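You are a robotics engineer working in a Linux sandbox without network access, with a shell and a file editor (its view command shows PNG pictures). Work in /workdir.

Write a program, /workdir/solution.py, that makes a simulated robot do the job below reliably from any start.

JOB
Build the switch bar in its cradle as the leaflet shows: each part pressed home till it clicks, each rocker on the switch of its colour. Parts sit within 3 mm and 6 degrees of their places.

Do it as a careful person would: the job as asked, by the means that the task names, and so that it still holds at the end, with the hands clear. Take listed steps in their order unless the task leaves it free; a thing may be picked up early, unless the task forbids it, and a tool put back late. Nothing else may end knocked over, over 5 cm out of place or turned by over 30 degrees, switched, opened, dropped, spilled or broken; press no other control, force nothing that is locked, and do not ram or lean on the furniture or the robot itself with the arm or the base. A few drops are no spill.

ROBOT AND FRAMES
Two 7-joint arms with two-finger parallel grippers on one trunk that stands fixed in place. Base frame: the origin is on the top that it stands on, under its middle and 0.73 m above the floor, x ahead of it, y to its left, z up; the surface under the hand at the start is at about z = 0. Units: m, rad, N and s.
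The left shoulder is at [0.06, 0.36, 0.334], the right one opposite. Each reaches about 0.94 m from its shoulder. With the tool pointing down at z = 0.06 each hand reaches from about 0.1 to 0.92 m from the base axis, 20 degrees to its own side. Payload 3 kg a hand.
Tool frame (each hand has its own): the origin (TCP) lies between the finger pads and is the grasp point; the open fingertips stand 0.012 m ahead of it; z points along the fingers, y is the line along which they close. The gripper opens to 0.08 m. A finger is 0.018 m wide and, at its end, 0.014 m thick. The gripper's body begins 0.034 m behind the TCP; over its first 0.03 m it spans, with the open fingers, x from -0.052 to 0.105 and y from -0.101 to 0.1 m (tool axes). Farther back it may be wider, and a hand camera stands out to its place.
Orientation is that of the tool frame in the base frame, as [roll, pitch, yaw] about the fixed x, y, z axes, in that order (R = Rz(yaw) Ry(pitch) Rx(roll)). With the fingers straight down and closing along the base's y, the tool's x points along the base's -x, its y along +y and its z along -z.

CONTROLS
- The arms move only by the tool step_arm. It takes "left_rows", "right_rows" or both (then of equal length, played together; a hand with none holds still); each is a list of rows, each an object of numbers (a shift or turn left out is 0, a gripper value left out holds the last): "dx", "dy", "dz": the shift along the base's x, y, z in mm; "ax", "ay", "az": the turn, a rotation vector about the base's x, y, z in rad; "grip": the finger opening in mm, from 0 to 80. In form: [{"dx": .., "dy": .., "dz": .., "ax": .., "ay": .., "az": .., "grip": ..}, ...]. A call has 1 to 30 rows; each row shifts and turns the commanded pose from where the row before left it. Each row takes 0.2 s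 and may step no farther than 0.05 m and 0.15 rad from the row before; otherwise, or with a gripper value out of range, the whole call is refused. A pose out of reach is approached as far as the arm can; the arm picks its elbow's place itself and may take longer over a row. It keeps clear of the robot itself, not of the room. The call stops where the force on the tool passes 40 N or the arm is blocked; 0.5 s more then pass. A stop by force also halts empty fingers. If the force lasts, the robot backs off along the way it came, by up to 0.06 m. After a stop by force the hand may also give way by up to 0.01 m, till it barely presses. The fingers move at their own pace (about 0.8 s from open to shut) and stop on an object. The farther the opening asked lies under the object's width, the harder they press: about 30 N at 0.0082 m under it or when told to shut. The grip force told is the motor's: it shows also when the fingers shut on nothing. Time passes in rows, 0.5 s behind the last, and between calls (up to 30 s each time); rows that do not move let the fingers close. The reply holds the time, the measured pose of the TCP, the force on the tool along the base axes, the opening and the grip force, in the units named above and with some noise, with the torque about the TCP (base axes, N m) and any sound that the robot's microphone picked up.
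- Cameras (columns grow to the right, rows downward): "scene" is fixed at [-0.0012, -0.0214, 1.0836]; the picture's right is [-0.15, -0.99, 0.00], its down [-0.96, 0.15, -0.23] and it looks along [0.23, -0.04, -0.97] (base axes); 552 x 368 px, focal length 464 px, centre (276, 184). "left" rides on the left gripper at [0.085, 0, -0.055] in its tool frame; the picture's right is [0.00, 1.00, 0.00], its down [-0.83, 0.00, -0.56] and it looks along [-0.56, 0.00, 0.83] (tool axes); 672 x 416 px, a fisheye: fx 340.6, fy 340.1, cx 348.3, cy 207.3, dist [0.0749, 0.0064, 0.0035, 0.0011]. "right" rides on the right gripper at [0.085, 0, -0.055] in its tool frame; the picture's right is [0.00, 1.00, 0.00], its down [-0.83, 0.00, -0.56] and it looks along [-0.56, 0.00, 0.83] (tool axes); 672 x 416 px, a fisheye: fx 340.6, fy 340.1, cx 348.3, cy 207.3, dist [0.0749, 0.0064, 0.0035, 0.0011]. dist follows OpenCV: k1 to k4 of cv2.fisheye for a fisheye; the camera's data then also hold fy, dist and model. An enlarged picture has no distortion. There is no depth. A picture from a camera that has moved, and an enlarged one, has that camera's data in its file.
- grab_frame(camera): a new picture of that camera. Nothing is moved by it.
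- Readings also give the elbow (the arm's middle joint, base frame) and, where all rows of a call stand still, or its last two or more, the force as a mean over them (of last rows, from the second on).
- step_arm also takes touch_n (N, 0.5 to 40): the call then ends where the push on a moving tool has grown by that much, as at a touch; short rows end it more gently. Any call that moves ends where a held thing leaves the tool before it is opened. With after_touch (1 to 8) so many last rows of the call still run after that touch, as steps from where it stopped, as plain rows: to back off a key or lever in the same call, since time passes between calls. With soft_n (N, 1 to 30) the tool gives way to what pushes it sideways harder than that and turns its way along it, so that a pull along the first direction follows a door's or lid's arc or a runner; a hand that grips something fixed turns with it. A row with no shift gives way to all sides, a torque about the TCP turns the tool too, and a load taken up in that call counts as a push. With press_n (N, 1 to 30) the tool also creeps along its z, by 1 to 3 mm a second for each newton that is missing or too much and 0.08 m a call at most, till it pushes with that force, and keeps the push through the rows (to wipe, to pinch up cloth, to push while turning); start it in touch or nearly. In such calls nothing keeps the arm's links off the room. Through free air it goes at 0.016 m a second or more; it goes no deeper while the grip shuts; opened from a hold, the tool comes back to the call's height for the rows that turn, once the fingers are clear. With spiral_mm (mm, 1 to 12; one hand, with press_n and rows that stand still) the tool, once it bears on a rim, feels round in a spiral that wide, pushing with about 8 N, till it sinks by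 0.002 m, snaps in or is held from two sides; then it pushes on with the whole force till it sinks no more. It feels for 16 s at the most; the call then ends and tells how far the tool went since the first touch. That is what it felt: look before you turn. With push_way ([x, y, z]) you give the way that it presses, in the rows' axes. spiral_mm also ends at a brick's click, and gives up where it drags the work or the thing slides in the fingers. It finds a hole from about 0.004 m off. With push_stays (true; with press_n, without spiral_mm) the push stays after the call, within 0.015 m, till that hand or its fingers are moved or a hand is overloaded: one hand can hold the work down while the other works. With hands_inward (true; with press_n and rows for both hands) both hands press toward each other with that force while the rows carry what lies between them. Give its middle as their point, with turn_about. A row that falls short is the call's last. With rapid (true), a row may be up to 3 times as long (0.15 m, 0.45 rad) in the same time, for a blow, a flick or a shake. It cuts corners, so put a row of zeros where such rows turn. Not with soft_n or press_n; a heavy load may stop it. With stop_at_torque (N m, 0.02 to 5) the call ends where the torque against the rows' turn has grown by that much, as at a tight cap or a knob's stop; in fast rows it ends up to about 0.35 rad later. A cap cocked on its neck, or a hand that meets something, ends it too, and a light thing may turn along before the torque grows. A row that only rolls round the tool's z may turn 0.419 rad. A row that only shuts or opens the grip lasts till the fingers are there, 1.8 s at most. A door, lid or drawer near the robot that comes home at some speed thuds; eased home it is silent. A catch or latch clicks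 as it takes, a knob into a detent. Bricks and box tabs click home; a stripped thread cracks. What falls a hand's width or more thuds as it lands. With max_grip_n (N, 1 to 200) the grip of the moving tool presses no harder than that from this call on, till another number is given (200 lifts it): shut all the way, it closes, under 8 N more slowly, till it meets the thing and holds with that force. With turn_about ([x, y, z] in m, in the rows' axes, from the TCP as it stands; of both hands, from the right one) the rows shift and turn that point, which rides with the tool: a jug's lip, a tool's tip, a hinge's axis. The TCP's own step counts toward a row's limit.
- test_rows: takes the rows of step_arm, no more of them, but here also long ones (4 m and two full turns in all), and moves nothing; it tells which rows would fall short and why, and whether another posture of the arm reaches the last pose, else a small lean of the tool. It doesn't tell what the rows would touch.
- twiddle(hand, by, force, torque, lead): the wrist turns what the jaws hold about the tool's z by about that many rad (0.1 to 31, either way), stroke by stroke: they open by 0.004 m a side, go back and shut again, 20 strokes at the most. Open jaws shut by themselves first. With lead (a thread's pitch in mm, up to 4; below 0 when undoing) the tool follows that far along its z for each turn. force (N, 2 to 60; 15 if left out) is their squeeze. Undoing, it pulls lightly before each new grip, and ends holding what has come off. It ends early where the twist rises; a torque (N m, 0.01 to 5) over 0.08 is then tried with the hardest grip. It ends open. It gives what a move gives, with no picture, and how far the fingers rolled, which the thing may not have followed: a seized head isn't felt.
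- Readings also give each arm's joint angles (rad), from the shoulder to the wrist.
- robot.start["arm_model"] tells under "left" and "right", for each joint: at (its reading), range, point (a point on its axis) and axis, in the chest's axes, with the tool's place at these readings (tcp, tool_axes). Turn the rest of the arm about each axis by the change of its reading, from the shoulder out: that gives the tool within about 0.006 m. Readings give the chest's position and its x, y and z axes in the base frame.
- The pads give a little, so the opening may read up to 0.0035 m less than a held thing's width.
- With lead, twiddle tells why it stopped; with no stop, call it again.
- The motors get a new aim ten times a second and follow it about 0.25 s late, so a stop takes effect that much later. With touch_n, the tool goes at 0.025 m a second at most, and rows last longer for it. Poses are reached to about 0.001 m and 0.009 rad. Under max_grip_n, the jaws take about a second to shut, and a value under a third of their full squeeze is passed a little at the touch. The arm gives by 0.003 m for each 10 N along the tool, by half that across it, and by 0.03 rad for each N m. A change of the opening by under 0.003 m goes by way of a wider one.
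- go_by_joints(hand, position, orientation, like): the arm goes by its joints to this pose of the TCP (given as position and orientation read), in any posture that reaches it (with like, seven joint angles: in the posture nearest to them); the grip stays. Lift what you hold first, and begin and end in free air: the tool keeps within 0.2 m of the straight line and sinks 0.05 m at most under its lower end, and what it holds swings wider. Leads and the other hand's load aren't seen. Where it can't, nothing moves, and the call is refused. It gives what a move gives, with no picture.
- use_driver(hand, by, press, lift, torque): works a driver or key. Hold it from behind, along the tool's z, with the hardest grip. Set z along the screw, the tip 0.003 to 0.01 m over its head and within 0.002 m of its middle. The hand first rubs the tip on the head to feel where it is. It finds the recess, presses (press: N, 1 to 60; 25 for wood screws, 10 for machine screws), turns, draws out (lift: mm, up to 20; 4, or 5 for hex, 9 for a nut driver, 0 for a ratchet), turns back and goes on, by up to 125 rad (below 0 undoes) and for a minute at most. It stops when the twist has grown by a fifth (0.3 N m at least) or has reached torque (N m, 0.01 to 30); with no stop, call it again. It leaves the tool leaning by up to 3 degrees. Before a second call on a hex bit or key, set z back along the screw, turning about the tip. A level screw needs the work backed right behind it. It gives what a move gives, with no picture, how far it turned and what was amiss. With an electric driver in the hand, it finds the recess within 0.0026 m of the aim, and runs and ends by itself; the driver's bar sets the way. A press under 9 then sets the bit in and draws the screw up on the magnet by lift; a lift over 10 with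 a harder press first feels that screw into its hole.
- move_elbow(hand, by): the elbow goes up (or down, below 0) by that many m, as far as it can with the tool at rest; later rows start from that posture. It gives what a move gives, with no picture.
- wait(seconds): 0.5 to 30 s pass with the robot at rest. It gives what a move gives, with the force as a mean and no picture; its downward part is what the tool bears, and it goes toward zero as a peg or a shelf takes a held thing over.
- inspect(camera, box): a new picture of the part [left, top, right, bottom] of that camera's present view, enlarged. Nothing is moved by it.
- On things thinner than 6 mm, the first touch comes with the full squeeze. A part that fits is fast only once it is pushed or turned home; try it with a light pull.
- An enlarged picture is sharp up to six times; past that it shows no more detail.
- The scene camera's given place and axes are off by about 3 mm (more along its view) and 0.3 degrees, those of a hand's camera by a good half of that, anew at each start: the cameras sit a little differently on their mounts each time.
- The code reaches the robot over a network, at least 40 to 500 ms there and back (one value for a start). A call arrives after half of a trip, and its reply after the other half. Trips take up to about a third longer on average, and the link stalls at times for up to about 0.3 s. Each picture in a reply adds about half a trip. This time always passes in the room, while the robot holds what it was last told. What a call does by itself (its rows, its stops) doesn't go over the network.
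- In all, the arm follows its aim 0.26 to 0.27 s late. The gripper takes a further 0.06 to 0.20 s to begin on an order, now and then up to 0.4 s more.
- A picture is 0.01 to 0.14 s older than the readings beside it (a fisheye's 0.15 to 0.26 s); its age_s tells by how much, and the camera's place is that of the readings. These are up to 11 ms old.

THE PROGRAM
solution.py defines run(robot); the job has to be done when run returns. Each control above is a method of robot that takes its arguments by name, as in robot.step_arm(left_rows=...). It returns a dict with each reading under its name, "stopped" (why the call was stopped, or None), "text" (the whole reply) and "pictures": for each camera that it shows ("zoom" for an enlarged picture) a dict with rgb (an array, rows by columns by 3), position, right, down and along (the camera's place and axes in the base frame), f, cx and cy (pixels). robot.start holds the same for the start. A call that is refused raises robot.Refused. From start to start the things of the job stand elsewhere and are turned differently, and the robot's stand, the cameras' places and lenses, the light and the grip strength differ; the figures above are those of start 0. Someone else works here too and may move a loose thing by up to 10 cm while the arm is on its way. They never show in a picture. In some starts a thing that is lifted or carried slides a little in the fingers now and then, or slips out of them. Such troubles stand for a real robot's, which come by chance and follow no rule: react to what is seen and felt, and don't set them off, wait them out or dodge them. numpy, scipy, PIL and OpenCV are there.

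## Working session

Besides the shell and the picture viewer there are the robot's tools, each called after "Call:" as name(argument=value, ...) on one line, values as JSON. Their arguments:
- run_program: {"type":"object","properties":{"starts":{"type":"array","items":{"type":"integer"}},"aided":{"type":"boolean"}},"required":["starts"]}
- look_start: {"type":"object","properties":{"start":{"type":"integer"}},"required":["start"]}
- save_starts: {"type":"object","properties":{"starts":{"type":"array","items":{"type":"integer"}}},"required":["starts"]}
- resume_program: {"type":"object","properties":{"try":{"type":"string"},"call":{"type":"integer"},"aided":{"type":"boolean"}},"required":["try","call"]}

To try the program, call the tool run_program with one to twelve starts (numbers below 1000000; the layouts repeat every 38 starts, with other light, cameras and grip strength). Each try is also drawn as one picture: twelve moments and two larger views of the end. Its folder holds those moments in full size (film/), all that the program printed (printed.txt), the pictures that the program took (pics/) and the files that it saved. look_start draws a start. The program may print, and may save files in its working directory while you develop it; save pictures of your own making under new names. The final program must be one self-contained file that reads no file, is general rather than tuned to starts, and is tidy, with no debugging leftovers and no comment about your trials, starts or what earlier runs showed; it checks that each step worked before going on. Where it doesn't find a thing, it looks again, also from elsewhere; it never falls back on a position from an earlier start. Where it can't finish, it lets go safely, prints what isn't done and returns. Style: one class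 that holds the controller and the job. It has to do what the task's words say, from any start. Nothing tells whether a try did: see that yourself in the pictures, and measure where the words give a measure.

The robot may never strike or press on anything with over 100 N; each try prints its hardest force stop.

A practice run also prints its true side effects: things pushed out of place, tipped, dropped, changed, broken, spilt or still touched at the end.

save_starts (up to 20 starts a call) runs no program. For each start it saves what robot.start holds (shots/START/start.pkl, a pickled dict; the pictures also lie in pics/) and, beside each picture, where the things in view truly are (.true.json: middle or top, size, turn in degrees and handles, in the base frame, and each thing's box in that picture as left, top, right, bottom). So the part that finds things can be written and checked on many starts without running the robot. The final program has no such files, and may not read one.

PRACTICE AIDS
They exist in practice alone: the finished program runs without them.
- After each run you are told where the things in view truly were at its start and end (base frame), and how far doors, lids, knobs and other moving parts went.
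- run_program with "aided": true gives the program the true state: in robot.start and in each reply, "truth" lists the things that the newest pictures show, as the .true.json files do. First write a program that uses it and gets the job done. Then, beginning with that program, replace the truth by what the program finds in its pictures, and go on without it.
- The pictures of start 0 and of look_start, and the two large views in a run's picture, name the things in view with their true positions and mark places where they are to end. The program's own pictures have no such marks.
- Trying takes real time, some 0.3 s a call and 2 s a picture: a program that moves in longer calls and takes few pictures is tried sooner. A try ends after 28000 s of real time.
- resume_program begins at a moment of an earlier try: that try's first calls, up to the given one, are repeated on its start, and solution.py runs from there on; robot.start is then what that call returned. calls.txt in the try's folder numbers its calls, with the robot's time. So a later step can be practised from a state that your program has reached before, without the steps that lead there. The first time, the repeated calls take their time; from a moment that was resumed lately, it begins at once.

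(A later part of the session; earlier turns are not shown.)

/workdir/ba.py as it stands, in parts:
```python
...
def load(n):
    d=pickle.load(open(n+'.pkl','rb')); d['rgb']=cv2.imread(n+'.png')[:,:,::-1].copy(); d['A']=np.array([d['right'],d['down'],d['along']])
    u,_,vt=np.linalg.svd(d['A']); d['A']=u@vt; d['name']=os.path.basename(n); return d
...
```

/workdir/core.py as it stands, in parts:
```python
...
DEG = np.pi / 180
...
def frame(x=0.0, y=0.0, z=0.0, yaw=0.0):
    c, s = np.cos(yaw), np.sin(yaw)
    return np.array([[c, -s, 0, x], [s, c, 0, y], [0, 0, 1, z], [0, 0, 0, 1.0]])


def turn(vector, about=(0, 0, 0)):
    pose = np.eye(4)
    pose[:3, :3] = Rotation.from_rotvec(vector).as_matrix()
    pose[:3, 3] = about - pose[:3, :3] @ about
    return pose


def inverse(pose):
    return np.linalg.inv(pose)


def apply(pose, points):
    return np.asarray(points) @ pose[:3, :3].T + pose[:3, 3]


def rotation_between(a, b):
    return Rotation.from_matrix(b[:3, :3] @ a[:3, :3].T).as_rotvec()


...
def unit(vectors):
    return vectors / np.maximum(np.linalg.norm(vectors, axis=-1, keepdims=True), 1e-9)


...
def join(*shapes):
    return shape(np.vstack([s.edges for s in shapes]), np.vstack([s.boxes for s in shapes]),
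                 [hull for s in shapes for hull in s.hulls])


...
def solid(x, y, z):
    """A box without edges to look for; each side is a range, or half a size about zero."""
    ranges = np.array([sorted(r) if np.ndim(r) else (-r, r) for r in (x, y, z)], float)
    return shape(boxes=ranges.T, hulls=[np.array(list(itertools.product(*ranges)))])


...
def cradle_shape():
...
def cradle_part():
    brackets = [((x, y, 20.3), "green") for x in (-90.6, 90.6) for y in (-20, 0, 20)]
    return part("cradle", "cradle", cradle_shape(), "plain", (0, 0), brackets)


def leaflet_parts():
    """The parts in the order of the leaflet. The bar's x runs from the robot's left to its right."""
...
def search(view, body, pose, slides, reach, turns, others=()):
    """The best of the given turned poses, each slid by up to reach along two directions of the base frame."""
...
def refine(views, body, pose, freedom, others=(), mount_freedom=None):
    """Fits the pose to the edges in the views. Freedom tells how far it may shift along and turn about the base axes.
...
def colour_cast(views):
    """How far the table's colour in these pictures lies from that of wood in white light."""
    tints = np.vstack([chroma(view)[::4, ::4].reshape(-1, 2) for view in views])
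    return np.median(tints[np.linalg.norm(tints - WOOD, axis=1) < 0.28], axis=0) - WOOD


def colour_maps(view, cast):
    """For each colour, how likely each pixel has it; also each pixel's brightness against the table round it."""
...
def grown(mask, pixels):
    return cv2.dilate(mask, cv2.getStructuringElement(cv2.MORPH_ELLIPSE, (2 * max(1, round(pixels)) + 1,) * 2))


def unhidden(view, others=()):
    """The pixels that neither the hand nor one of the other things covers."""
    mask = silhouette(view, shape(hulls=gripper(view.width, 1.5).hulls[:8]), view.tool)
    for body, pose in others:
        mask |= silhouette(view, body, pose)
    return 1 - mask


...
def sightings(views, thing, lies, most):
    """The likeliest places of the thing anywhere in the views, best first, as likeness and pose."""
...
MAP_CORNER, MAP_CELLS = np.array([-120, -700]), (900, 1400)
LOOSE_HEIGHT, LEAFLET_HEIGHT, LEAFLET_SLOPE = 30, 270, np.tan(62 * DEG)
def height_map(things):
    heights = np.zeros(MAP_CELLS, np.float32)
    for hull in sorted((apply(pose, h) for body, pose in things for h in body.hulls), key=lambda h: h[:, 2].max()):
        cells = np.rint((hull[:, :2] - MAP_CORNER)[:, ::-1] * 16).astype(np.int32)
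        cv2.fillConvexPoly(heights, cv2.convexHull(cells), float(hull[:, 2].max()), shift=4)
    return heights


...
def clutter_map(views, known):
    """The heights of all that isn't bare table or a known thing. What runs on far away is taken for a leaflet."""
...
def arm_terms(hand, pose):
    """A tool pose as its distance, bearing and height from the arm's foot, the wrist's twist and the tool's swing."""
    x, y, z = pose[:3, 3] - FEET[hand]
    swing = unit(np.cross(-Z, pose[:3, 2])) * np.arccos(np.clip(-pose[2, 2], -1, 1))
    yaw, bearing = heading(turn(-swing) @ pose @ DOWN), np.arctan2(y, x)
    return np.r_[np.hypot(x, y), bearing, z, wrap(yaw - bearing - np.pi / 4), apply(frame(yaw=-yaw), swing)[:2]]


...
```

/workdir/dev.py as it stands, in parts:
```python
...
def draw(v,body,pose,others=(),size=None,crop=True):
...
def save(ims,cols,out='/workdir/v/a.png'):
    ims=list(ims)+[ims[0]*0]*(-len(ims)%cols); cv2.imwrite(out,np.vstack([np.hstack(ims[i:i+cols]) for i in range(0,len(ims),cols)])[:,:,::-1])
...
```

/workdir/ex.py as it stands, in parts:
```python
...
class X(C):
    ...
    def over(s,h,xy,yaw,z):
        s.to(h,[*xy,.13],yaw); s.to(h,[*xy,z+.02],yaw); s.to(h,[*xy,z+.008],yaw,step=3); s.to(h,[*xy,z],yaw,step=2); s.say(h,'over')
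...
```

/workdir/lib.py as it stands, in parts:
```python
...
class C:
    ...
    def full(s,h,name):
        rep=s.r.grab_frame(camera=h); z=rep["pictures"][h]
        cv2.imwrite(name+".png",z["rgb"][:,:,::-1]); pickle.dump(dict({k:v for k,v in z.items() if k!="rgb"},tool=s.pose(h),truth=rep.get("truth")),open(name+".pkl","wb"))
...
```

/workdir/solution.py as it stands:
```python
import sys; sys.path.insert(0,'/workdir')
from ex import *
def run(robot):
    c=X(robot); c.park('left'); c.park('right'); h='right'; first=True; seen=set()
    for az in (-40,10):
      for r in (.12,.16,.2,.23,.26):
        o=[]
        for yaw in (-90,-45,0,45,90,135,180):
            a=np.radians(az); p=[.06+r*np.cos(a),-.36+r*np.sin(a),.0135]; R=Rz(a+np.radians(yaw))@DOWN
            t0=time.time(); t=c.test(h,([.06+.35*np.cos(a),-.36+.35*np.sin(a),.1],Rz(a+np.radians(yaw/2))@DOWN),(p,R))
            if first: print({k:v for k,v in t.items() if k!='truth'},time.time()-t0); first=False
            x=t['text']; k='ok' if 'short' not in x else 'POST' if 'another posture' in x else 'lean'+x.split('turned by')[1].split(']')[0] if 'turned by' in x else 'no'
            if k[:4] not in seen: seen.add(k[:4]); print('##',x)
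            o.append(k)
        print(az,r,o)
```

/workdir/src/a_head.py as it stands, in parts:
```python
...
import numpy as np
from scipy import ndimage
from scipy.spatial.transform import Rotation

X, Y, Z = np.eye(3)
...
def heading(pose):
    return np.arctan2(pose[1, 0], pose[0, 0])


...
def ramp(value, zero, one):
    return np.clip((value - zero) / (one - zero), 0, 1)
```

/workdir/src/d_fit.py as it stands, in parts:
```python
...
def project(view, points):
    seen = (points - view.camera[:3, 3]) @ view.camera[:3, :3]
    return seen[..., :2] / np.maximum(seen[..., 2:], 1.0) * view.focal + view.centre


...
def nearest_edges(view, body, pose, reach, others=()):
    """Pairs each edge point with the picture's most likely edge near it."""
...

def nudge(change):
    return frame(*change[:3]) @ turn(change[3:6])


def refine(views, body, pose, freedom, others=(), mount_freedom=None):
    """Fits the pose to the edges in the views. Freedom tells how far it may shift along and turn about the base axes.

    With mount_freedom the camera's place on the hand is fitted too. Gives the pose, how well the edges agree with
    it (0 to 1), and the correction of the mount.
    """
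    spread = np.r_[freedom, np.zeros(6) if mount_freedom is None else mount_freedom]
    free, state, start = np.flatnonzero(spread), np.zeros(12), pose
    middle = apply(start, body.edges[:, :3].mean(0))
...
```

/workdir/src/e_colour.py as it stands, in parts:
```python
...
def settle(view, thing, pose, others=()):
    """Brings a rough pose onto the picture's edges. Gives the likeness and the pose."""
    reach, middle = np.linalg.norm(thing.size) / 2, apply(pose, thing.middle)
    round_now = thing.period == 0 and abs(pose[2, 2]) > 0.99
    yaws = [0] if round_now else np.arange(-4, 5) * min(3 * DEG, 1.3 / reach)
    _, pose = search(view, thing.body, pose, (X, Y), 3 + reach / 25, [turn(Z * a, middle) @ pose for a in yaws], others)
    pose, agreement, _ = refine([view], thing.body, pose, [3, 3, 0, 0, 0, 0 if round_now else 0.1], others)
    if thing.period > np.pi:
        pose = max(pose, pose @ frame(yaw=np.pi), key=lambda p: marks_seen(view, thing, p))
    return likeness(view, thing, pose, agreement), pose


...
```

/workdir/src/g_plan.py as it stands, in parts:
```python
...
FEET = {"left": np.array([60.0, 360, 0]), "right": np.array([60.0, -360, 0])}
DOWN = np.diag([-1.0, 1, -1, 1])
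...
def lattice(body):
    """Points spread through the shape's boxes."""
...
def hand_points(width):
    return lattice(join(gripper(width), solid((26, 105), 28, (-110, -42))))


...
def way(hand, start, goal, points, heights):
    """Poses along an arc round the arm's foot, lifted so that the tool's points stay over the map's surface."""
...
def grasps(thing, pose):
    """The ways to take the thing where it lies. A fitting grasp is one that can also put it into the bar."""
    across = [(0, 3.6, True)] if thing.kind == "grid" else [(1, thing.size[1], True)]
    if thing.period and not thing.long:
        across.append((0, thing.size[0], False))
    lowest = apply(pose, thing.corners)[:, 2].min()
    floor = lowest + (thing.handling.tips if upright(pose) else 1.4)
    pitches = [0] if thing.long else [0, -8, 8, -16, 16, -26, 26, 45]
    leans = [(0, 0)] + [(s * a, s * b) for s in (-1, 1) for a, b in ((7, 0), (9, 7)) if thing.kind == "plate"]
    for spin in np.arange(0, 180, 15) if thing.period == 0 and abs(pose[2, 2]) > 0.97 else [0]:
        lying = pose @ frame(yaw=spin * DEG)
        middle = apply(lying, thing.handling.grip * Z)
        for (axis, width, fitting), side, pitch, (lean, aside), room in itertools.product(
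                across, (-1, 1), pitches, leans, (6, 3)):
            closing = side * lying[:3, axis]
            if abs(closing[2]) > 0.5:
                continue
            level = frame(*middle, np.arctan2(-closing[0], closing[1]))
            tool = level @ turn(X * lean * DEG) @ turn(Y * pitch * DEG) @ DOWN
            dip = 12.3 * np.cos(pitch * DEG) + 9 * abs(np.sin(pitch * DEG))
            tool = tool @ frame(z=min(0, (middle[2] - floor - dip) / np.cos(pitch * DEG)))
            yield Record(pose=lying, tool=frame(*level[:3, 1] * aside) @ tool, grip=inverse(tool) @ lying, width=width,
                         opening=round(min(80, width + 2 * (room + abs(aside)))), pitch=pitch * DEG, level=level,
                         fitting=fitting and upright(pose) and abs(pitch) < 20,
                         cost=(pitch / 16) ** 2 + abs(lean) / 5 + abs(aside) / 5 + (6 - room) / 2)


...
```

View /workdir/v/a.png

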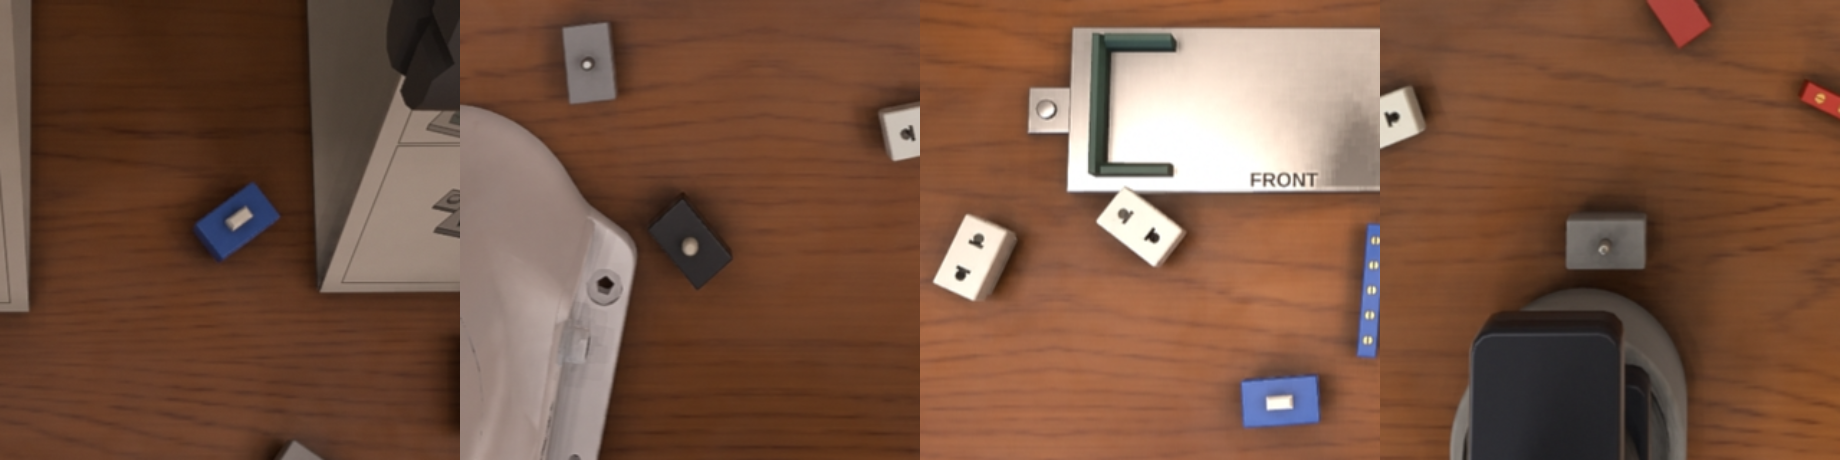

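```bash
cd /workdir; python - <<'E'
s=open('src/g_plan.py').read()
s=s.replace("[(s * a, s * b) for s in (-1, 1)","[(s * a, -s * b) for s in (-1, 1)")
open('src/g_plan.py','w').write(s)
E
cat > src/h_job.py <<'E'


# ---------------------------------------------------------------- the controller and the job

MOUNT = frame(85, 0, -55) @ turn(-34.2 * DEG * Y) @ frame(yaw=np.pi / 2)
PICTURE_SIZE, LENS_CENTRE = np.array([672, 416]), np.array([348, 207])
PARKING = {"left": frame(330, 600, 360, 0.7) @ DOWN, "right": frame(330, -600, 360, -0.7) @ DOWN}
OVERVIEWS = {"right": ((450, -360), (170, -360), (170, -50), (450, -50)), "left": ((450, 240), (170, 240))}
ENTRY = 14


class SwitchBarBuilder:
    """Finds the parts with the hand cameras and fits them into the cradle in the order of the leaflet."""

    def __init__(self, robot):
        self.robot = robot
        self.tool, self.width, self.cast = {}, {}, {}
        self.mount = {hand: MOUNT for hand in FEET}
        self.cradle, self.parts = cradle_part(), leaflet_parts()
        self.bar = None
        self.clutter = np.full(MAP_CELLS, LEAFLET_HEIGHT, np.float32)
        self.clicked = False
        self.note(robot.wait(seconds=0.5))

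    # ------------------------------------------------------------ moving

    def note(self, reply):
        for hand in FEET:
            self.tool[hand] = frame(*np.multiply(reply[hand + "_position"], 1000))
            self.tool[hand][:3, :3] = Rotation.from_euler("xyz", reply[hand + "_orientation"]).as_matrix()
            self.width[hand] = reply[hand + "_width"] * 1000
        self.clicked |= any(sound in reply["text"] for sound in ("heard: snap", "heard: click"))
        return reply

    def send(self, hand, rows, **options):
        """Plays the rows; tells whether they all ran as asked."""
        for first in range(0, len(rows), 30):
            reply = self.note(self.robot.step_arm(**{hand + "_rows": rows[first:first + 30]}, **options))
            if reply["stopped"] or "out of reach" in reply["text"]:
                return False
        return True

    def rows_through(self, hand, poses, step):
        rows = []
        for start, end in zip([self.tool[hand], *poses], poses):
            shift, rotation = end[:3, 3] - start[:3, 3], rotation_between(start, end)
            count = int(max(np.linalg.norm(shift), 120 * np.linalg.norm(rotation)) / step) + 1
            rows += [dict(zip(("dx", "dy", "dz", "ax", "ay", "az"), (np.r_[shift, rotation] / count).tolist()))] * count
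        return rows

    def follow(self, hand, poses, step=17, **options):
        return self.send(hand, self.rows_through(hand, poses, step) + [{}], **options)

    def align(self, hand, pose, **options):
        """Corrects what a move fell short of the pose."""
        for _ in range(4):
            shift, rotation = pose[:3, 3] - self.tool[hand][:3, 3], rotation_between(self.tool[hand], pose)
            if np.linalg.norm(shift * (1, 1, 0.5)) < 0.25 and np.linalg.norm(rotation) < 0.0025:
                break
            if not self.follow(hand, [pose], 2, **options):
                return False
        return True

    def set_grip(self, hand, opening):
        return self.send(hand, [{"grip": float(opening)}, {}, {}])

    def known(self, but=None):
        return [(t.body, t.pose) for t in (self.cradle, *self.parts) if t.pose is not None and t is not but]

    def heights(self, but=None):
        return np.maximum(self.clutter, height_map(self.known(but)))

    def headroom(self, but=None):
        """The surface that a travelling hand stays over."""
        return grown(np.maximum(self.heights(but), LOOSE_HEIGHT), 4) + 10

    def travel(self, hand, goal, load=None):
        """Goes over everything to the goal, or to as far above it as it takes to stay clear."""
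        points = hand_points(round(self.width[hand]))
        if load:
            points = np.vstack([points, apply(load.grip, lattice(load.body))])
        return self.follow(hand, way(hand, self.tool[hand], goal, points, self.headroom(load)))

    def call_on(self, hand):
        """Parks the other hand."""
        other = "left" if hand == "right" else "right"
        if np.linalg.norm((self.tool[other] - PARKING[other])[:3, 3]) > 20:
            self.travel(other, PARKING[other])

    def in_reach(self, hand, poses):
        rows = self.rows_through(hand, poses, np.inf)
        try:
            return "every row is in reach" in self.robot.test_rows(**{hand + "_rows": rows})["text"]
        except self.robot.Refused:
            return False

    # ------------------------------------------------------------ looking

    def look(self, hand, points=None, half=166):
        """An enlarged picture from the hand's camera that takes in the points, or else the middle of its view."""
        tool, middle = self.tool[hand], LENS_CENTRE
        if points is not None:
            seen = apply(inverse(tool @ self.mount[hand]), points)
            angle = np.arctan2(np.hypot(*seen[:, :2].T), seen[:, 2])[:, None]
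            pixels = (LENS_CENTRE + unit(seen[:, :2]) * 340 * angle * (1 + 0.075 * angle ** 2)).clip(0, PICTURE_SIZE)
            middle, half = (pixels.min(0) + pixels.max(0)) / 2, int(np.clip(np.ptp(pixels, axis=0).max() / 2, 56, 200))
        middle = np.clip(middle.astype(int), half, PICTURE_SIZE - half)
        zoom = self.robot.inspect(camera=hand, box=np.r_[middle - half, middle + half].tolist())["pictures"]["zoom"]
        view = Record(hand=hand, rgb=zoom["rgb"], tool=tool, camera=tool @ self.mount[hand], focal=zoom["f"],
                      centre=np.array([zoom["cx"], zoom["cy"]]) - 0.5, width=self.width[hand],
                      gripper=gripper(self.width[hand], 0.8),
                      log=np.log(cv2.GaussianBlur(zoom["rgb"].astype(np.float32), (0, 0), 0.7) + 8))
        view.free = unhidden(view)
        return view

    def look_at(self, hand, thing, pose, margin):
        return self.look(hand, apply(pose, solid(*(thing.size / 2 + (margin, margin, 0))).hulls[0] + thing.middle))

    def overview(self, places):
        """Pictures straight down on these places, from high up."""
        views = []
        for hand, spots in places.items():
            self.call_on(hand)
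            self.set_grip(hand, 80)
            taken = []
            for x, y in spots:
                self.travel(hand, frame(x + 30, y, 420) @ turn(0.5 * Y) @ DOWN @ frame(*-MOUNT[:3, 3]))
                taken.append(self.look(hand))
            if hand not in self.cast:
                self.cast[hand] = colour_cast(taken)
            for view in taken:
                view.maps = colour_maps(view, self.cast[hand])
            views += taken
        return views

    def calibrate(self, hand):
        """Finds how the camera sits on the hand from views of the cradle from all sides."""
        self.call_on(hand)
        views, (x, y, _) = [], self.cradle.pose[:3, 3]
        bearing = np.arctan2(y - FEET[hand][1], x - FEET[hand][0])
        for twist, height, pitch in ((-1.3, 130, 0.25), (0.1, 100, 0), (1.5, 150, 0.25), (2.9, 100, 0)):
            tool = frame(x, y, 0, bearing + twist) @ turn(pitch * Y) @ DOWN
            self.travel(hand, frame(*tool[:2, 0] * 45 * (pitch == 0), height) @ tool)
            views.append(self.look_at(hand, self.cradle, self.cradle.pose, 10))
        pose = self.cradle.pose
        rough = [search(view, self.cradle.body, pose, (X, Y), 7, [pose @ frame(yaw=a * DEG) for a in (-1, 0, 1)])[1]
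                 for view in views]
        for view, seen in zip(views, rough):
            view.seen = refine([view], self.cradle.body, seen, [3, 3, 3, 0.02, 0.02, 0.02])[0]
        return views

    def survey(self):
        views = self.overview(OVERVIEWS)
        self.cradle.pose = sightings(views, self.cradle, [frame()], 4)[0][1]
        self.clutter = clutter_map(views, self.known())
        return views
E
cat > mk.py <<'E'
import sys,glob
s=''.join(open(f).read() for f in sorted(glob.glob('/workdir/src/*.py')))
if len(sys.argv)>1: s+='\n\n'+''.join(open(f).read() for f in sys.argv[1:])
open('/workdir/solution.py','w').write(s); compile(s,'s','exec')
E
cat > dbg.py <<'E'
import pickle,time
np.set_printoptions(suppress=True,precision=2,linewidth=200)
class Dev(SwitchBarBuilder):
    n=0; tag=''; truth=None
    def note(self,reply):
        r=super().note(reply); self.reply=r; known=('left_','right_','chest','time_s','left joints','right joints')
        extra=[l[:220] for l in r['text'].split('\n') if not l.startswith(known) and l not in('heard: snap',) and 'as was asked' not in l]
        if extra: print('   !',r['time_s'],extra)
        return r
    def look(self,hand,*a,**k):
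        v=super().look(hand,*a,**k); Dev.n+=1; v.n=Dev.n
        pickle.dump(dict(jpg=cv2.imencode('.png',v.rgb)[1],**{k:getattr(v,k) for k in('hand','tool','camera','focal','centre','width')},cast=self.cast.get(hand),parts=[(t.name,t.pose,getattr(t,'grip',None),t.home) for t in self.parts],bar=self.bar,cradle=self.cradle.pose),open(f'v{Dev.n:03d}.pkl','wb'))
        return v
E
cat > e1.py <<'E'
def run(robot):
    j=Dev(robot); j.survey(); print(j.cradle.pose[:2,3])
    for h in('left','right'): j.calibrate(h)
    h='right'
    for p in ((0,0,60),(60,0,60),(80,0,30),(110,0,30),(60,0,200),(80,0,400),(75,238,24),(90,220,24)):
      o=[]
      for yaw in (0,np.pi/2,np.pi):
        P=frame(*p,yaw+1.57*(p[1]<100)-.0)@DOWN; W=way(h,j.tool[h],frame(z=60)@P,hand_points(40),j.clutter*0)
        t=robot.test_rows(right_rows=j.rows_through(h,W[3::4]+[W[-1],P],np.inf))['text']; o.append('ok' if 'every row' in t else t[17:100])
      print(p,o)
E
python mk.py dbg.py e1.py; cat >> dev.py <<'E'
def lv(run,n,mount=None):
    d=pickle.load(open(f'{run}/v{n:03d}.pkl','rb')); v=Record(**d); v.rgb=cv2.imdecode(d['jpg'],1); v.log=np.log(cv2.GaussianBlur(v.rgb.astype(np.float32),(0,0),.7)+8); v.gripper=gripper(v.width,.8)
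    if mount is not None: v.camera=v.tool@mount
    v.free=unhidden(v)
    if v.cast is not None: v.maps=colour_maps(v,v.cast)
    return v
def R(s): return sorted(glob.glob(f'/workdir/runs/*_start{s}'))[-1]
E
```

```text
(no output)
```

Call:
run_program(starts=[0,49], aided=true)

```text
start 0: the program ran to its end; ended at 132 s after 64 calls; force stops 0; side effects: none; picture: runs/020_start0/film.png
truly, at the start (base frame, m): grey back box middle [0.393, 0.032, 0.013], turned -80.0 degrees; red terminal strip middle [0.37, -0.211, 0.008], turned -70.0 degrees; blue terminal strip middle [0.191, -0.174, 0.008], turned 65.0 degrees; black grid middle [0.487, 0.084, 0.015], turned -90.0 degrees; black pilot module middle [0.224, -0.02, 0.014], turned 85.0 degrees; red switch module middle [0.254, 0.177, 0.013], turned 136.0 degrees; blue switch module middle [0.182, -0.078, 0.013], turned 119.0 degrees; grey dimmer module middle [0.214, 0.031, 0.014], turned 85.0 degrees; white outlet module middle [0.282, 0.128, 0.011], turned -100.0 degrees; white outlet module middle [0.369, 0.183, 0.011], turned -178.0 degrees; white face plate middle [0.488, -0.136, 0.015], turned -90.0 degrees; orange lens middle [0.438, -0.274, 0.007], turned 105.0 degrees; red rocker middle [0.189, -0.254, 0.006], turned 51.0 degrees; blue rocker middle [0.4, -0.293, 0.006], turned 4.0 degrees; cream dimmer knob middle [0.246, -0.413, 0.008], turned 60.0 degrees; switch bar leaflet middle [0.636, -0.06, 0.133], turned -90.0 degrees
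truly, at the end (base frame, m): grey back box middle [0.393, 0.032, 0.013], turned -80.0 degrees; red terminal strip middle [0.37, -0.211, 0.008], turned -70.0 degrees; blue terminal strip middle [0.191, -0.174, 0.008], turned 65.0 degrees; black grid middle [0.487, 0.084, 0.015], turned -90.0 degrees; black pilot module middle [0.224, -0.02, 0.014], turned 85.0 degrees; red switch module middle [0.254, 0.177, 0.013], turned 136.0 degrees; blue switch module middle [0.182, -0.078, 0.013], turned 119.0 degrees; grey dimmer module middle [0.214, 0.031, 0.014], turned 85.0 degrees; white outlet module middle [0.282, 0.128, 0.011], turned -100.0 degrees; white outlet module middle [0.369, 0.183, 0.011], turned -178.0 degrees; white face plate middle [0.488, -0.136, 0.015], turned -90.0 degrees; orange lens middle [0.438, -0.274, 0.007], turned 105.0 degrees; red rocker middle [0.189, -0.254, 0.006], turned 51.0 degrees; blue rocker middle [0.4, -0.293, 0.006], turned 4.0 degrees; frame rest middle [0.488, -0.026, 0.005], turned -90.0 degrees; brass lamp shell middle [0.33, 0.245, 0.013], turned -90.0 degrees
[295.27 -59.22]
   ! 85.0 ["left hand out of reach, approached as far as the arm can: row 16 (row 16: the arm would meet the robot's body; short by 0.005 m and 0.087 rad)"]
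(0, 0, 60) ["fall short: row 5, 6, 7, 8 (row 5: the arm would meet the robot's body; short by 0.", "fall short: row 6, 7, 8 (row 6: the arm would meet the robot's body; short by 0.034", "fall short: row 5, 6, 7, 8 (row 5: the arm would meet the robot's body; short by 0."]
(60, 0, 60) ["fall short: row 6, 7, 8 (row 6: the arm would meet the robot's body; short by 0.041", "fall short: row 7 (row 7: the arm would meet the robot's body; short by 0.046 m and", "fall short: row 5, 6, 7 (row 5: the arm would meet the robot's body; short by 0.022"]
(80, 0, 30) ["fall short: row 6, 7, 8 (row 6: the arm would meet the robot's body; short by 0.03 ", "fall short: row 7 (row 7: the arm would meet the robot's body; short by 0.02 m and ", "fall short: row 5, 6, 7 (row 5: the arm would meet the robot's body; short by 0.034"]
(110, 0, 30) ["fall short: row 6, 8 (row 6: the arm would meet the robot's body; short by 0.003 m ", 'ok', "fall short: row 5, 6 (row 5: the arm would meet the robot's body; short by 0.003 m "]
(60, 0, 200) ["fall short: row 6, 7, 8 (row 6: the arm would meet the robot's body; short by 0.026", 'ok', "fall short: row 6, 7, 8 (row 6: the arm would meet the robot's body; short by 0.021"]
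(80, 0, 400) ['ok', 'ok', 'ok']
(75, 238, 24) ["fall short: row 8, 9, 10, 11, 12 (row 8: the arm would meet the robot's body; short", "fall short: row 7, 8, 9 (row 7: the arm would meet the robot's body; short by 0.019", "fall short: row 6, 7, 8, 9 (row 6: the arm would meet the robot's body; short by 0."]
(90, 220, 24) ["fall short: row 9, 10, 11, 12 (row 9: the arm would meet the robot's body; short by", "fall short: row 7, 8, 9 (row 7: the arm would meet the robot's body; short by 0.019", "fall short: row 6, 7, 8, 9 (row 6: the arm would meet the robot's body; short by 0."]

start 49: the program ran to its end; ended at 123 s after 63 calls; force stops 0; side effects: none; picture: runs/020_start49/film.png
truly, at the start (base frame, m): grey back box middle [0.322, 0.163, 0.013], turned -71.0 degrees; red terminal strip middle [0.131, -0.135, 0.008], turned 65.0 degrees; blue terminal strip middle [0.258, -0.372, 0.008], turned -76.0 degrees; black grid middle [0.44, 0.1, 0.015], turned -90.0 degrees; black pilot module middle [0.075, 0.13, 0.014], turned 134.0 degrees; red switch module middle [0.347, -0.11, 0.013], turned 111.0 degrees; blue switch module middle [0.223, 0.144, 0.013], turned -72.0 degrees; grey dimmer module middle [0.076, -0.013, 0.014], turned 0.0 degrees; white outlet module middle [0.13, 0.095, 0.011], turned 21.0 degrees; white outlet module middle [0.332, -0.004, 0.011], turned 109.0 degrees; white face plate middle [0.44, -0.12, 0.015], turned -90.0 degrees; orange lens middle [0.461, -0.246, 0.007], turned 121.0 degrees; red rocker middle [0.181, -0.046, 0.006], turned -55.0 degrees; blue rocker middle [0.295, -0.183, 0.006], turned 44.0 degrees; cream dimmer knob middle [0.33, -0.058, 0.008], turned 54.0 degrees; switch bar leaflet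 middle [0.593, 0.014, 0.133], turned -91.0 degrees
truly, at the end (base frame, m): grey back box middle [0.322, 0.163, 0.013], turned -71.0 degrees; red terminal strip middle [0.131, -0.135, 0.008], turned 65.0 degrees; blue terminal strip middle [0.258, -0.372, 0.008], turned -76.0 degrees; black grid middle [0.44, 0.1, 0.015], turned -90.0 degrees; black pilot module middle [0.075, 0.13, 0.014], turned 134.0 degrees; red switch module middle [0.347, -0.11, 0.013], turned 111.0 degrees; blue switch module middle [0.223, 0.144, 0.013], turned -72.0 degrees; grey dimmer module middle [0.076, -0.013, 0.014], turned 0.0 degrees; white outlet module middle [0.13, 0.095, 0.011], turned 21.0 degrees; white outlet module middle [0.332, -0.004, 0.011], turned 109.0 degrees; white face plate middle [0.44, -0.12, 0.015], turned -90.0 degrees; orange lens middle [0.461, -0.246, 0.007], turned 121.0 degrees; red rocker middle [0.181, -0.046, 0.006], turned -55.0 degrees; blue rocker middle [0.295, -0.183, 0.006], turned 44.0 degrees; cream dimmer knob middle [0.33, -0.058, 0.008], turned 54.0 degrees; frame rest middle [0.44, -0.01, 0.005], turned -90.0 degrees
[246.43  -8.68]
   ! 80.6 ["left hand out of reach, approached as far as the arm can: row 16 (row 16: the arm would meet the robot's body; short by 0.003 m and 0.07 rad)"]
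(0, 0, 60) ["fall short: row 5, 6, 7, 8 (row 5: the arm would meet the robot's body; short by 0.", "fall short: row 5, 6, 7 (row 5: the arm would meet the robot's body; short by 0.034", "fall short: row 4, 5, 6, 7 (row 4: the arm would meet the robot's body; short by 0."]
(60, 0, 60) ["fall short: row 6, 7, 8 (row 6: the arm would meet the robot's body; short by 0.023", "fall short: row 6 (row 6: the arm would meet the robot's body; short by 0.048 m and", "fall short: row 4, 5, 6 (row 4: the arm would meet the robot's body; short by 0.022"]
(80, 0, 30) ["fall short: row 6, 7, 8 (row 6: the arm would meet the robot's body; short by 0.014", "fall short: row 6 (row 6: the arm would meet the robot's body; short by 0.02 m and ", "fall short: row 4, 5, 6 (row 4: the arm would meet the robot's body; short by 0.034"]
(110, 0, 30) ["fall short: row 8 (row 8: the arm would meet the robot's body; short by 0.061 m and", 'ok', "fall short: row 4, 5 (row 4: the arm would meet the robot's body; short by 0.003 m "]
(60, 0, 200) ["fall short: row 6, 7, 8 (row 6: the arm would meet the robot's body; short by 0.006", 'ok', "fall short: row 5, 6, 7 (row 5: the arm would meet the robot's body; short by 0.016"]
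(80, 0, 400) ['ok', 'ok', 'ok']
(75, 238, 24) ["fall short: row 8, 9, 10, 11, 12 (row 8: the arm would meet the robot's body; short", "fall short: row 6, 7, 8 (row 6: the arm would meet the robot's body; short by 0.022", "fall short: row 5, 6, 7, 8 (row 5: the arm would meet the robot's body; short by 0."]
(90, 220, 24) ["fall short: row 9, 10, 11, 12 (row 9: the arm would meet the robot's body; short by", "fall short: row 7, 8 (row 7: the arm would meet the robot's body; short by 0.021 m ", "fall short: row 5, 6, 7 (row 5: the arm would meet the robot's body; short by 0.048"]
```

```bash
cd /workdir; sed -n 20,42p runs/020_start0/calls.txt | cut -c1-200; ls runs/020_start0; python - <<'E'
from dev import *
ims=[]
for n in range(7,15):
    v=lv(R(0),n); c=cradle_shape(); print(n,v.hand,arm_terms(v.hand,v.tool),v.focal)
    ims.append(draw(v,c,v.cradle,size=460,crop=False))
save(ims,4)
E
```

```text
20 61.7 s inspect
21 71.5 s step_arm
22 71.7 s inspect
23 76.0 s step_arm
24 76.2 s inspect
25 80.5 s step_arm
26 80.7 s inspect
27 85.0 s step_arm
28 85.2 s inspect
29 92.7 s step_arm
30 99.4 s step_arm
31 101.7 s step_arm
32 108.5 s step_arm
33 112.6 s step_arm
34 112.8 s inspect
35 117.1 s step_arm
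36 117.3 s inspect
37 121.6 s step_arm
38 121.8 s inspect
39 126.1 s step_arm
40 126.2 s inspect
41 127.0 s test_rows
42 127.2 s test_rows
calls.txt
film
film.png
pics
printed.txt
solution.py
v001.pkl
v002.pkl
v003.pkl
v004.pkl
v005.pkl
v006.pkl
v007.pkl
v008.pkl
v009.pkl
v010.pkl
v011.pkl
v012.pkl
v013.pkl
v014.pkl
7 left [480.7   -1.06 127.1   -2.08  -0.01   0.25] 459.5
8 left [435.17  -1.07 101.5   -0.68   0.     0.01] 445.4
9 left [482.68  -1.06 149.1    0.72  -0.     0.25] 466.4
10 left [519.54  -1.08 103.5    2.02   0.01   0.02] 467.2
11 right [382.24   0.91 132.6   -2.09  -0.     0.25] 466.4
12 right [337.54   0.9   98.5   -0.67  -0.    -0.  ] 438.8
13 right [382.5    0.91 150.2    0.71  -0.     0.25] 464.8
14 right [426.22   0.88 100.4    2.14  -0.     0.  ] 453.9
```

View /workdir/v/a.png

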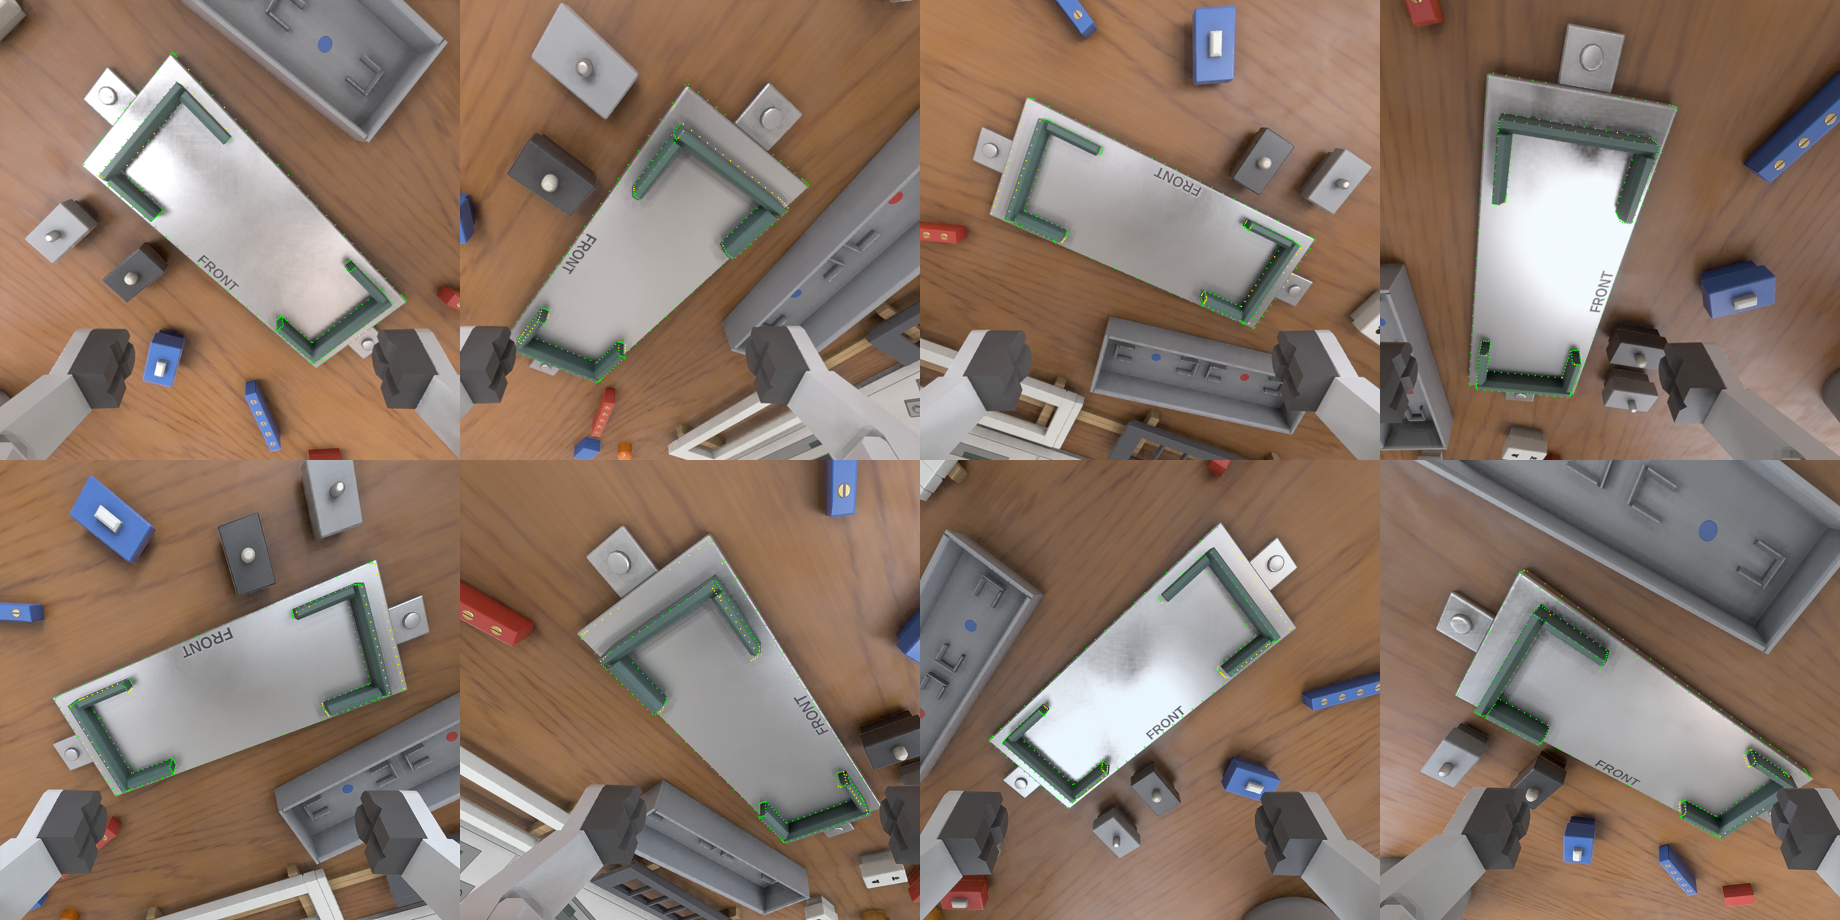

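```bash
cd /workdir; python - <<'E'
s=open('src/d_fit.py').read()
a=s.index('def refine(')
s=s[:a]+'''def misfit(view, pose, pairs):
    """How far each edge point lies from its edge in the picture."""
    return ((project(view, apply(pose, pairs.points)) - pairs.target) * pairs.across).sum(1) / pairs.scale


def refine(views, body, pose, freedom, others=()):
    """Fits the pose to the edges in the views. Freedom tells how far it may shift along and turn about the base axes.

    Gives the pose and how well the edges agree with it, from 0 to 1.
    """
    spread, state = np.array(freedom, float), np.zeros(6)
    free, middle = np.flatnonzero(spread), apply(pose, body.edges[:, :3].mean(0))

    def place(values):
        return frame(*values[:3]) @ turn(values[3:], middle) @ pose

    def errors(values):
        return np.concatenate([misfit(view, place(values), pairs) for view, pairs in paired])

    for reach in (1.2, 0.8, 0.5, 0.4):
        paired = [(view, nearest_edges(view, body, place(state), reach, others)) for view in views]
        paired = [(view, pairs) for view, pairs in paired if pairs]
        if not paired:
            return pose, 0.0
        weight = np.concatenate([pairs.weight for _, pairs in paired])
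        merit = np.concatenate([pairs.merit for _, pairs in paired])
        error = errors(state)
        slope = np.stack([errors(state + np.eye(6)[i] * spread[i] / 100) - error for i in free], 1) * 100
        change = np.zeros(len(free))
        for _ in range(6):
            trust = weight * merit ** 2 / (1 + ((error + slope @ change) / (0.35 * reach)) ** 2) / 0.3 ** 2
            change = -np.linalg.solve(slope.T * trust @ slope + np.eye(len(free)),
                                      slope.T * trust @ error + state[free] / spread[free])
        state[free] += change * spread[free]
    agreement = (weight * ramp(merit, 0.1, 0.4) * np.exp(-0.5 * (errors(state) / 0.35) ** 2)).sum() / weight.sum()
    return place(state), agreement


def from_camera(view, camera):
    return Record(**{**vars(view), "camera": camera})


def camera_correction(views, body, pose):
    """The shift and turn of the camera on its hand that make the views of a thing on the table agree.

    Also gives the thing's pose and the misfit that is left.
    """
    paired = []
    for view in views:
        _, seen = search(view, body, pose, (X, Y), 7, [pose @ frame(yaw=a * DEG) for a in (-1, 0, 1)])
        for _ in range(3):
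            seen, _ = refine([view], body, seen, [3, 3, 3, 0.01, 0.01, 0.01])
        paired.append((view, nearest_edges(view, body, seen, 0.4)))
    paired = [(view, pairs) for view, pairs in paired if pairs]

    def unpack(values):
        return frame(*values[:3]) @ turn(values[3:6] / 400), pose @ frame(*values[6:8], 0, values[8] / 100)

    def errors(values):
        correction, place = unpack(values)
        return np.concatenate([misfit(from_camera(view, view.camera @ correction), place, pairs) * pairs.merit
                               * pairs.weight for view, pairs in paired] + [values * 0.03])

    fit = least_squares(errors, least_squares(errors, np.zeros(9)).x, loss="cauchy", f_scale=0.1)
    return *unpack(fit.x), np.median(np.abs(fit.fun))
'''
s=s.replace('''def nudge(change):
    return frame(*change[:3]) @ turn(change[3:6])


''','')
open('src/d_fit.py','w').write(s)
s=open('src/e_colour.py').read()
s=s.replace("pose, agreement, _ = refine","pose, agreement = refine")
open('src/e_colour.py','w').write(s)
s=open('src/a_head.py').read()
s=s.replace("from scipy import ndimage\n","from scipy import ndimage\nfrom scipy.optimize import least_squares\n")
open('src/a_head.py','w').write(s)
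s=open('dev.py').read()
s=s.replace("CAL={","def nudge(c): return frame(*c[:3])@turn(c[3:6])\nCAL={")
open('dev.py','w').write(s)
E
cat > t6.py <<'E'
from dev import *
import time
for s in map(int,sys.argv[1:]):
  for ns in (range(7,11),range(11,15)):
    V=[lv(R(s),n) for n in ns]; c=cradle_shape(); t0=time.time()
    for W in (V,V[:3],V[1:]):
        C,P,m=camera_correction(W,c,V[0].cradle); T=MOUNT@C@inverse(MOUNT)
        print(s,V[0].hand,C[:3,3],Rotation.from_matrix(C[:3,:3]).as_rotvec()*1000,'at TCP',apply(T,[0,0,10])-[0,0,10],P[:2,3],round(heading(P)/DEG,2),round(m,3),'%.1fs'%(time.time()-t0))
    print([round(refine([from_camera(v,v.camera@C)],c,P,[.01,0,0,0,0,0])[1],2) for v in V])
E
python t6.py 0 49
```

```text
0 left [ 0.36 -0.92  0.13] [-3.1   1.11  0.46] at TCP [0.49 0.46 0.36] [294.99 -59.86] 90.01 0.102 1.0s
0 left [-0.5  -0.62  0.28] [-1.96  5.13 -4.84] at TCP [0.23 0.19 0.41] [295.07 -59.84] 90.3 0.095 1.9s
0 left [ 1.78 -1.13  0.29] [-4.25 -4.75 11.14] at TCP [0.5  0.92 0.51] [294.95 -59.72] 89.31 0.098 2.8s
[np.float64(0.8), np.float64(0.81), np.float64(0.9), np.float64(0.87)]
0 right [-1.05  0.25  3.06] [-0.27  0.71 -5.79] at TCP [-1.95 -0.79  2.37] [294.95 -59.98] 90.27 0.08 0.8s
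0 right [-0.15  0.94  3.04] [ 2.96 -4.21  5.61] at TCP [-2.29 -0.77  2.24] [295.09 -60.02] 89.55 0.07 1.4s
0 right [-0.12  0.42  3.15] [ 0.21 -2.96  3.34] at TCP [-2.11 -0.54  2.38] [294.77 -60.04] 89.71 0.07 2.0s
[np.float64(0.72), np.float64(0.85), np.float64(0.91), np.float64(0.89)]
49 left [-0.7   1.1   1.37] [ 1.51  7.62 -2.6 ] at TCP [-1.58  0.17  0.64] [244.81 -10.09] 90.3 0.089 0.8s
49 left [0.46 1.39 1.42] [2.6  2.33 3.2 ] at TCP [-1.77  0.58  0.61] [244.83 -10.14] 89.93 0.086 1.3s
49 left [0.02 1.14 1.33] [1.38 4.63 3.7 ] at TCP [-1.6   0.36  0.58] [244.81  -9.99] 89.87 0.076 1.9s
[np.float64(0.81), np.float64(0.86), np.float64(0.91), np.float64(0.89)]
49 right [-1.2  -1.51 -1.39] [ 0.4  -1.16 -2.71] at TCP [ 2.06 -1.23 -0.26] [244.95 -10.1 ] 90.06 0.09 0.9s
49 right [-0.85 -1.17 -1.56] [ 2.24 -3.33  3.18] at TCP [ 1.99 -1.29 -0.45] [245.08 -10.22] 89.71 0.076 1.6s
49 right [-0.75 -1.55 -1.34] [-0.14 -3.18 -1.08] at TCP [ 2.03 -1.04 -0.25] [244.89 -10.05] 89.91 0.085 2.4s
[np.float64(0.81), np.float64(0.88), np.float64(0.87), np.float64(0.84)]
```

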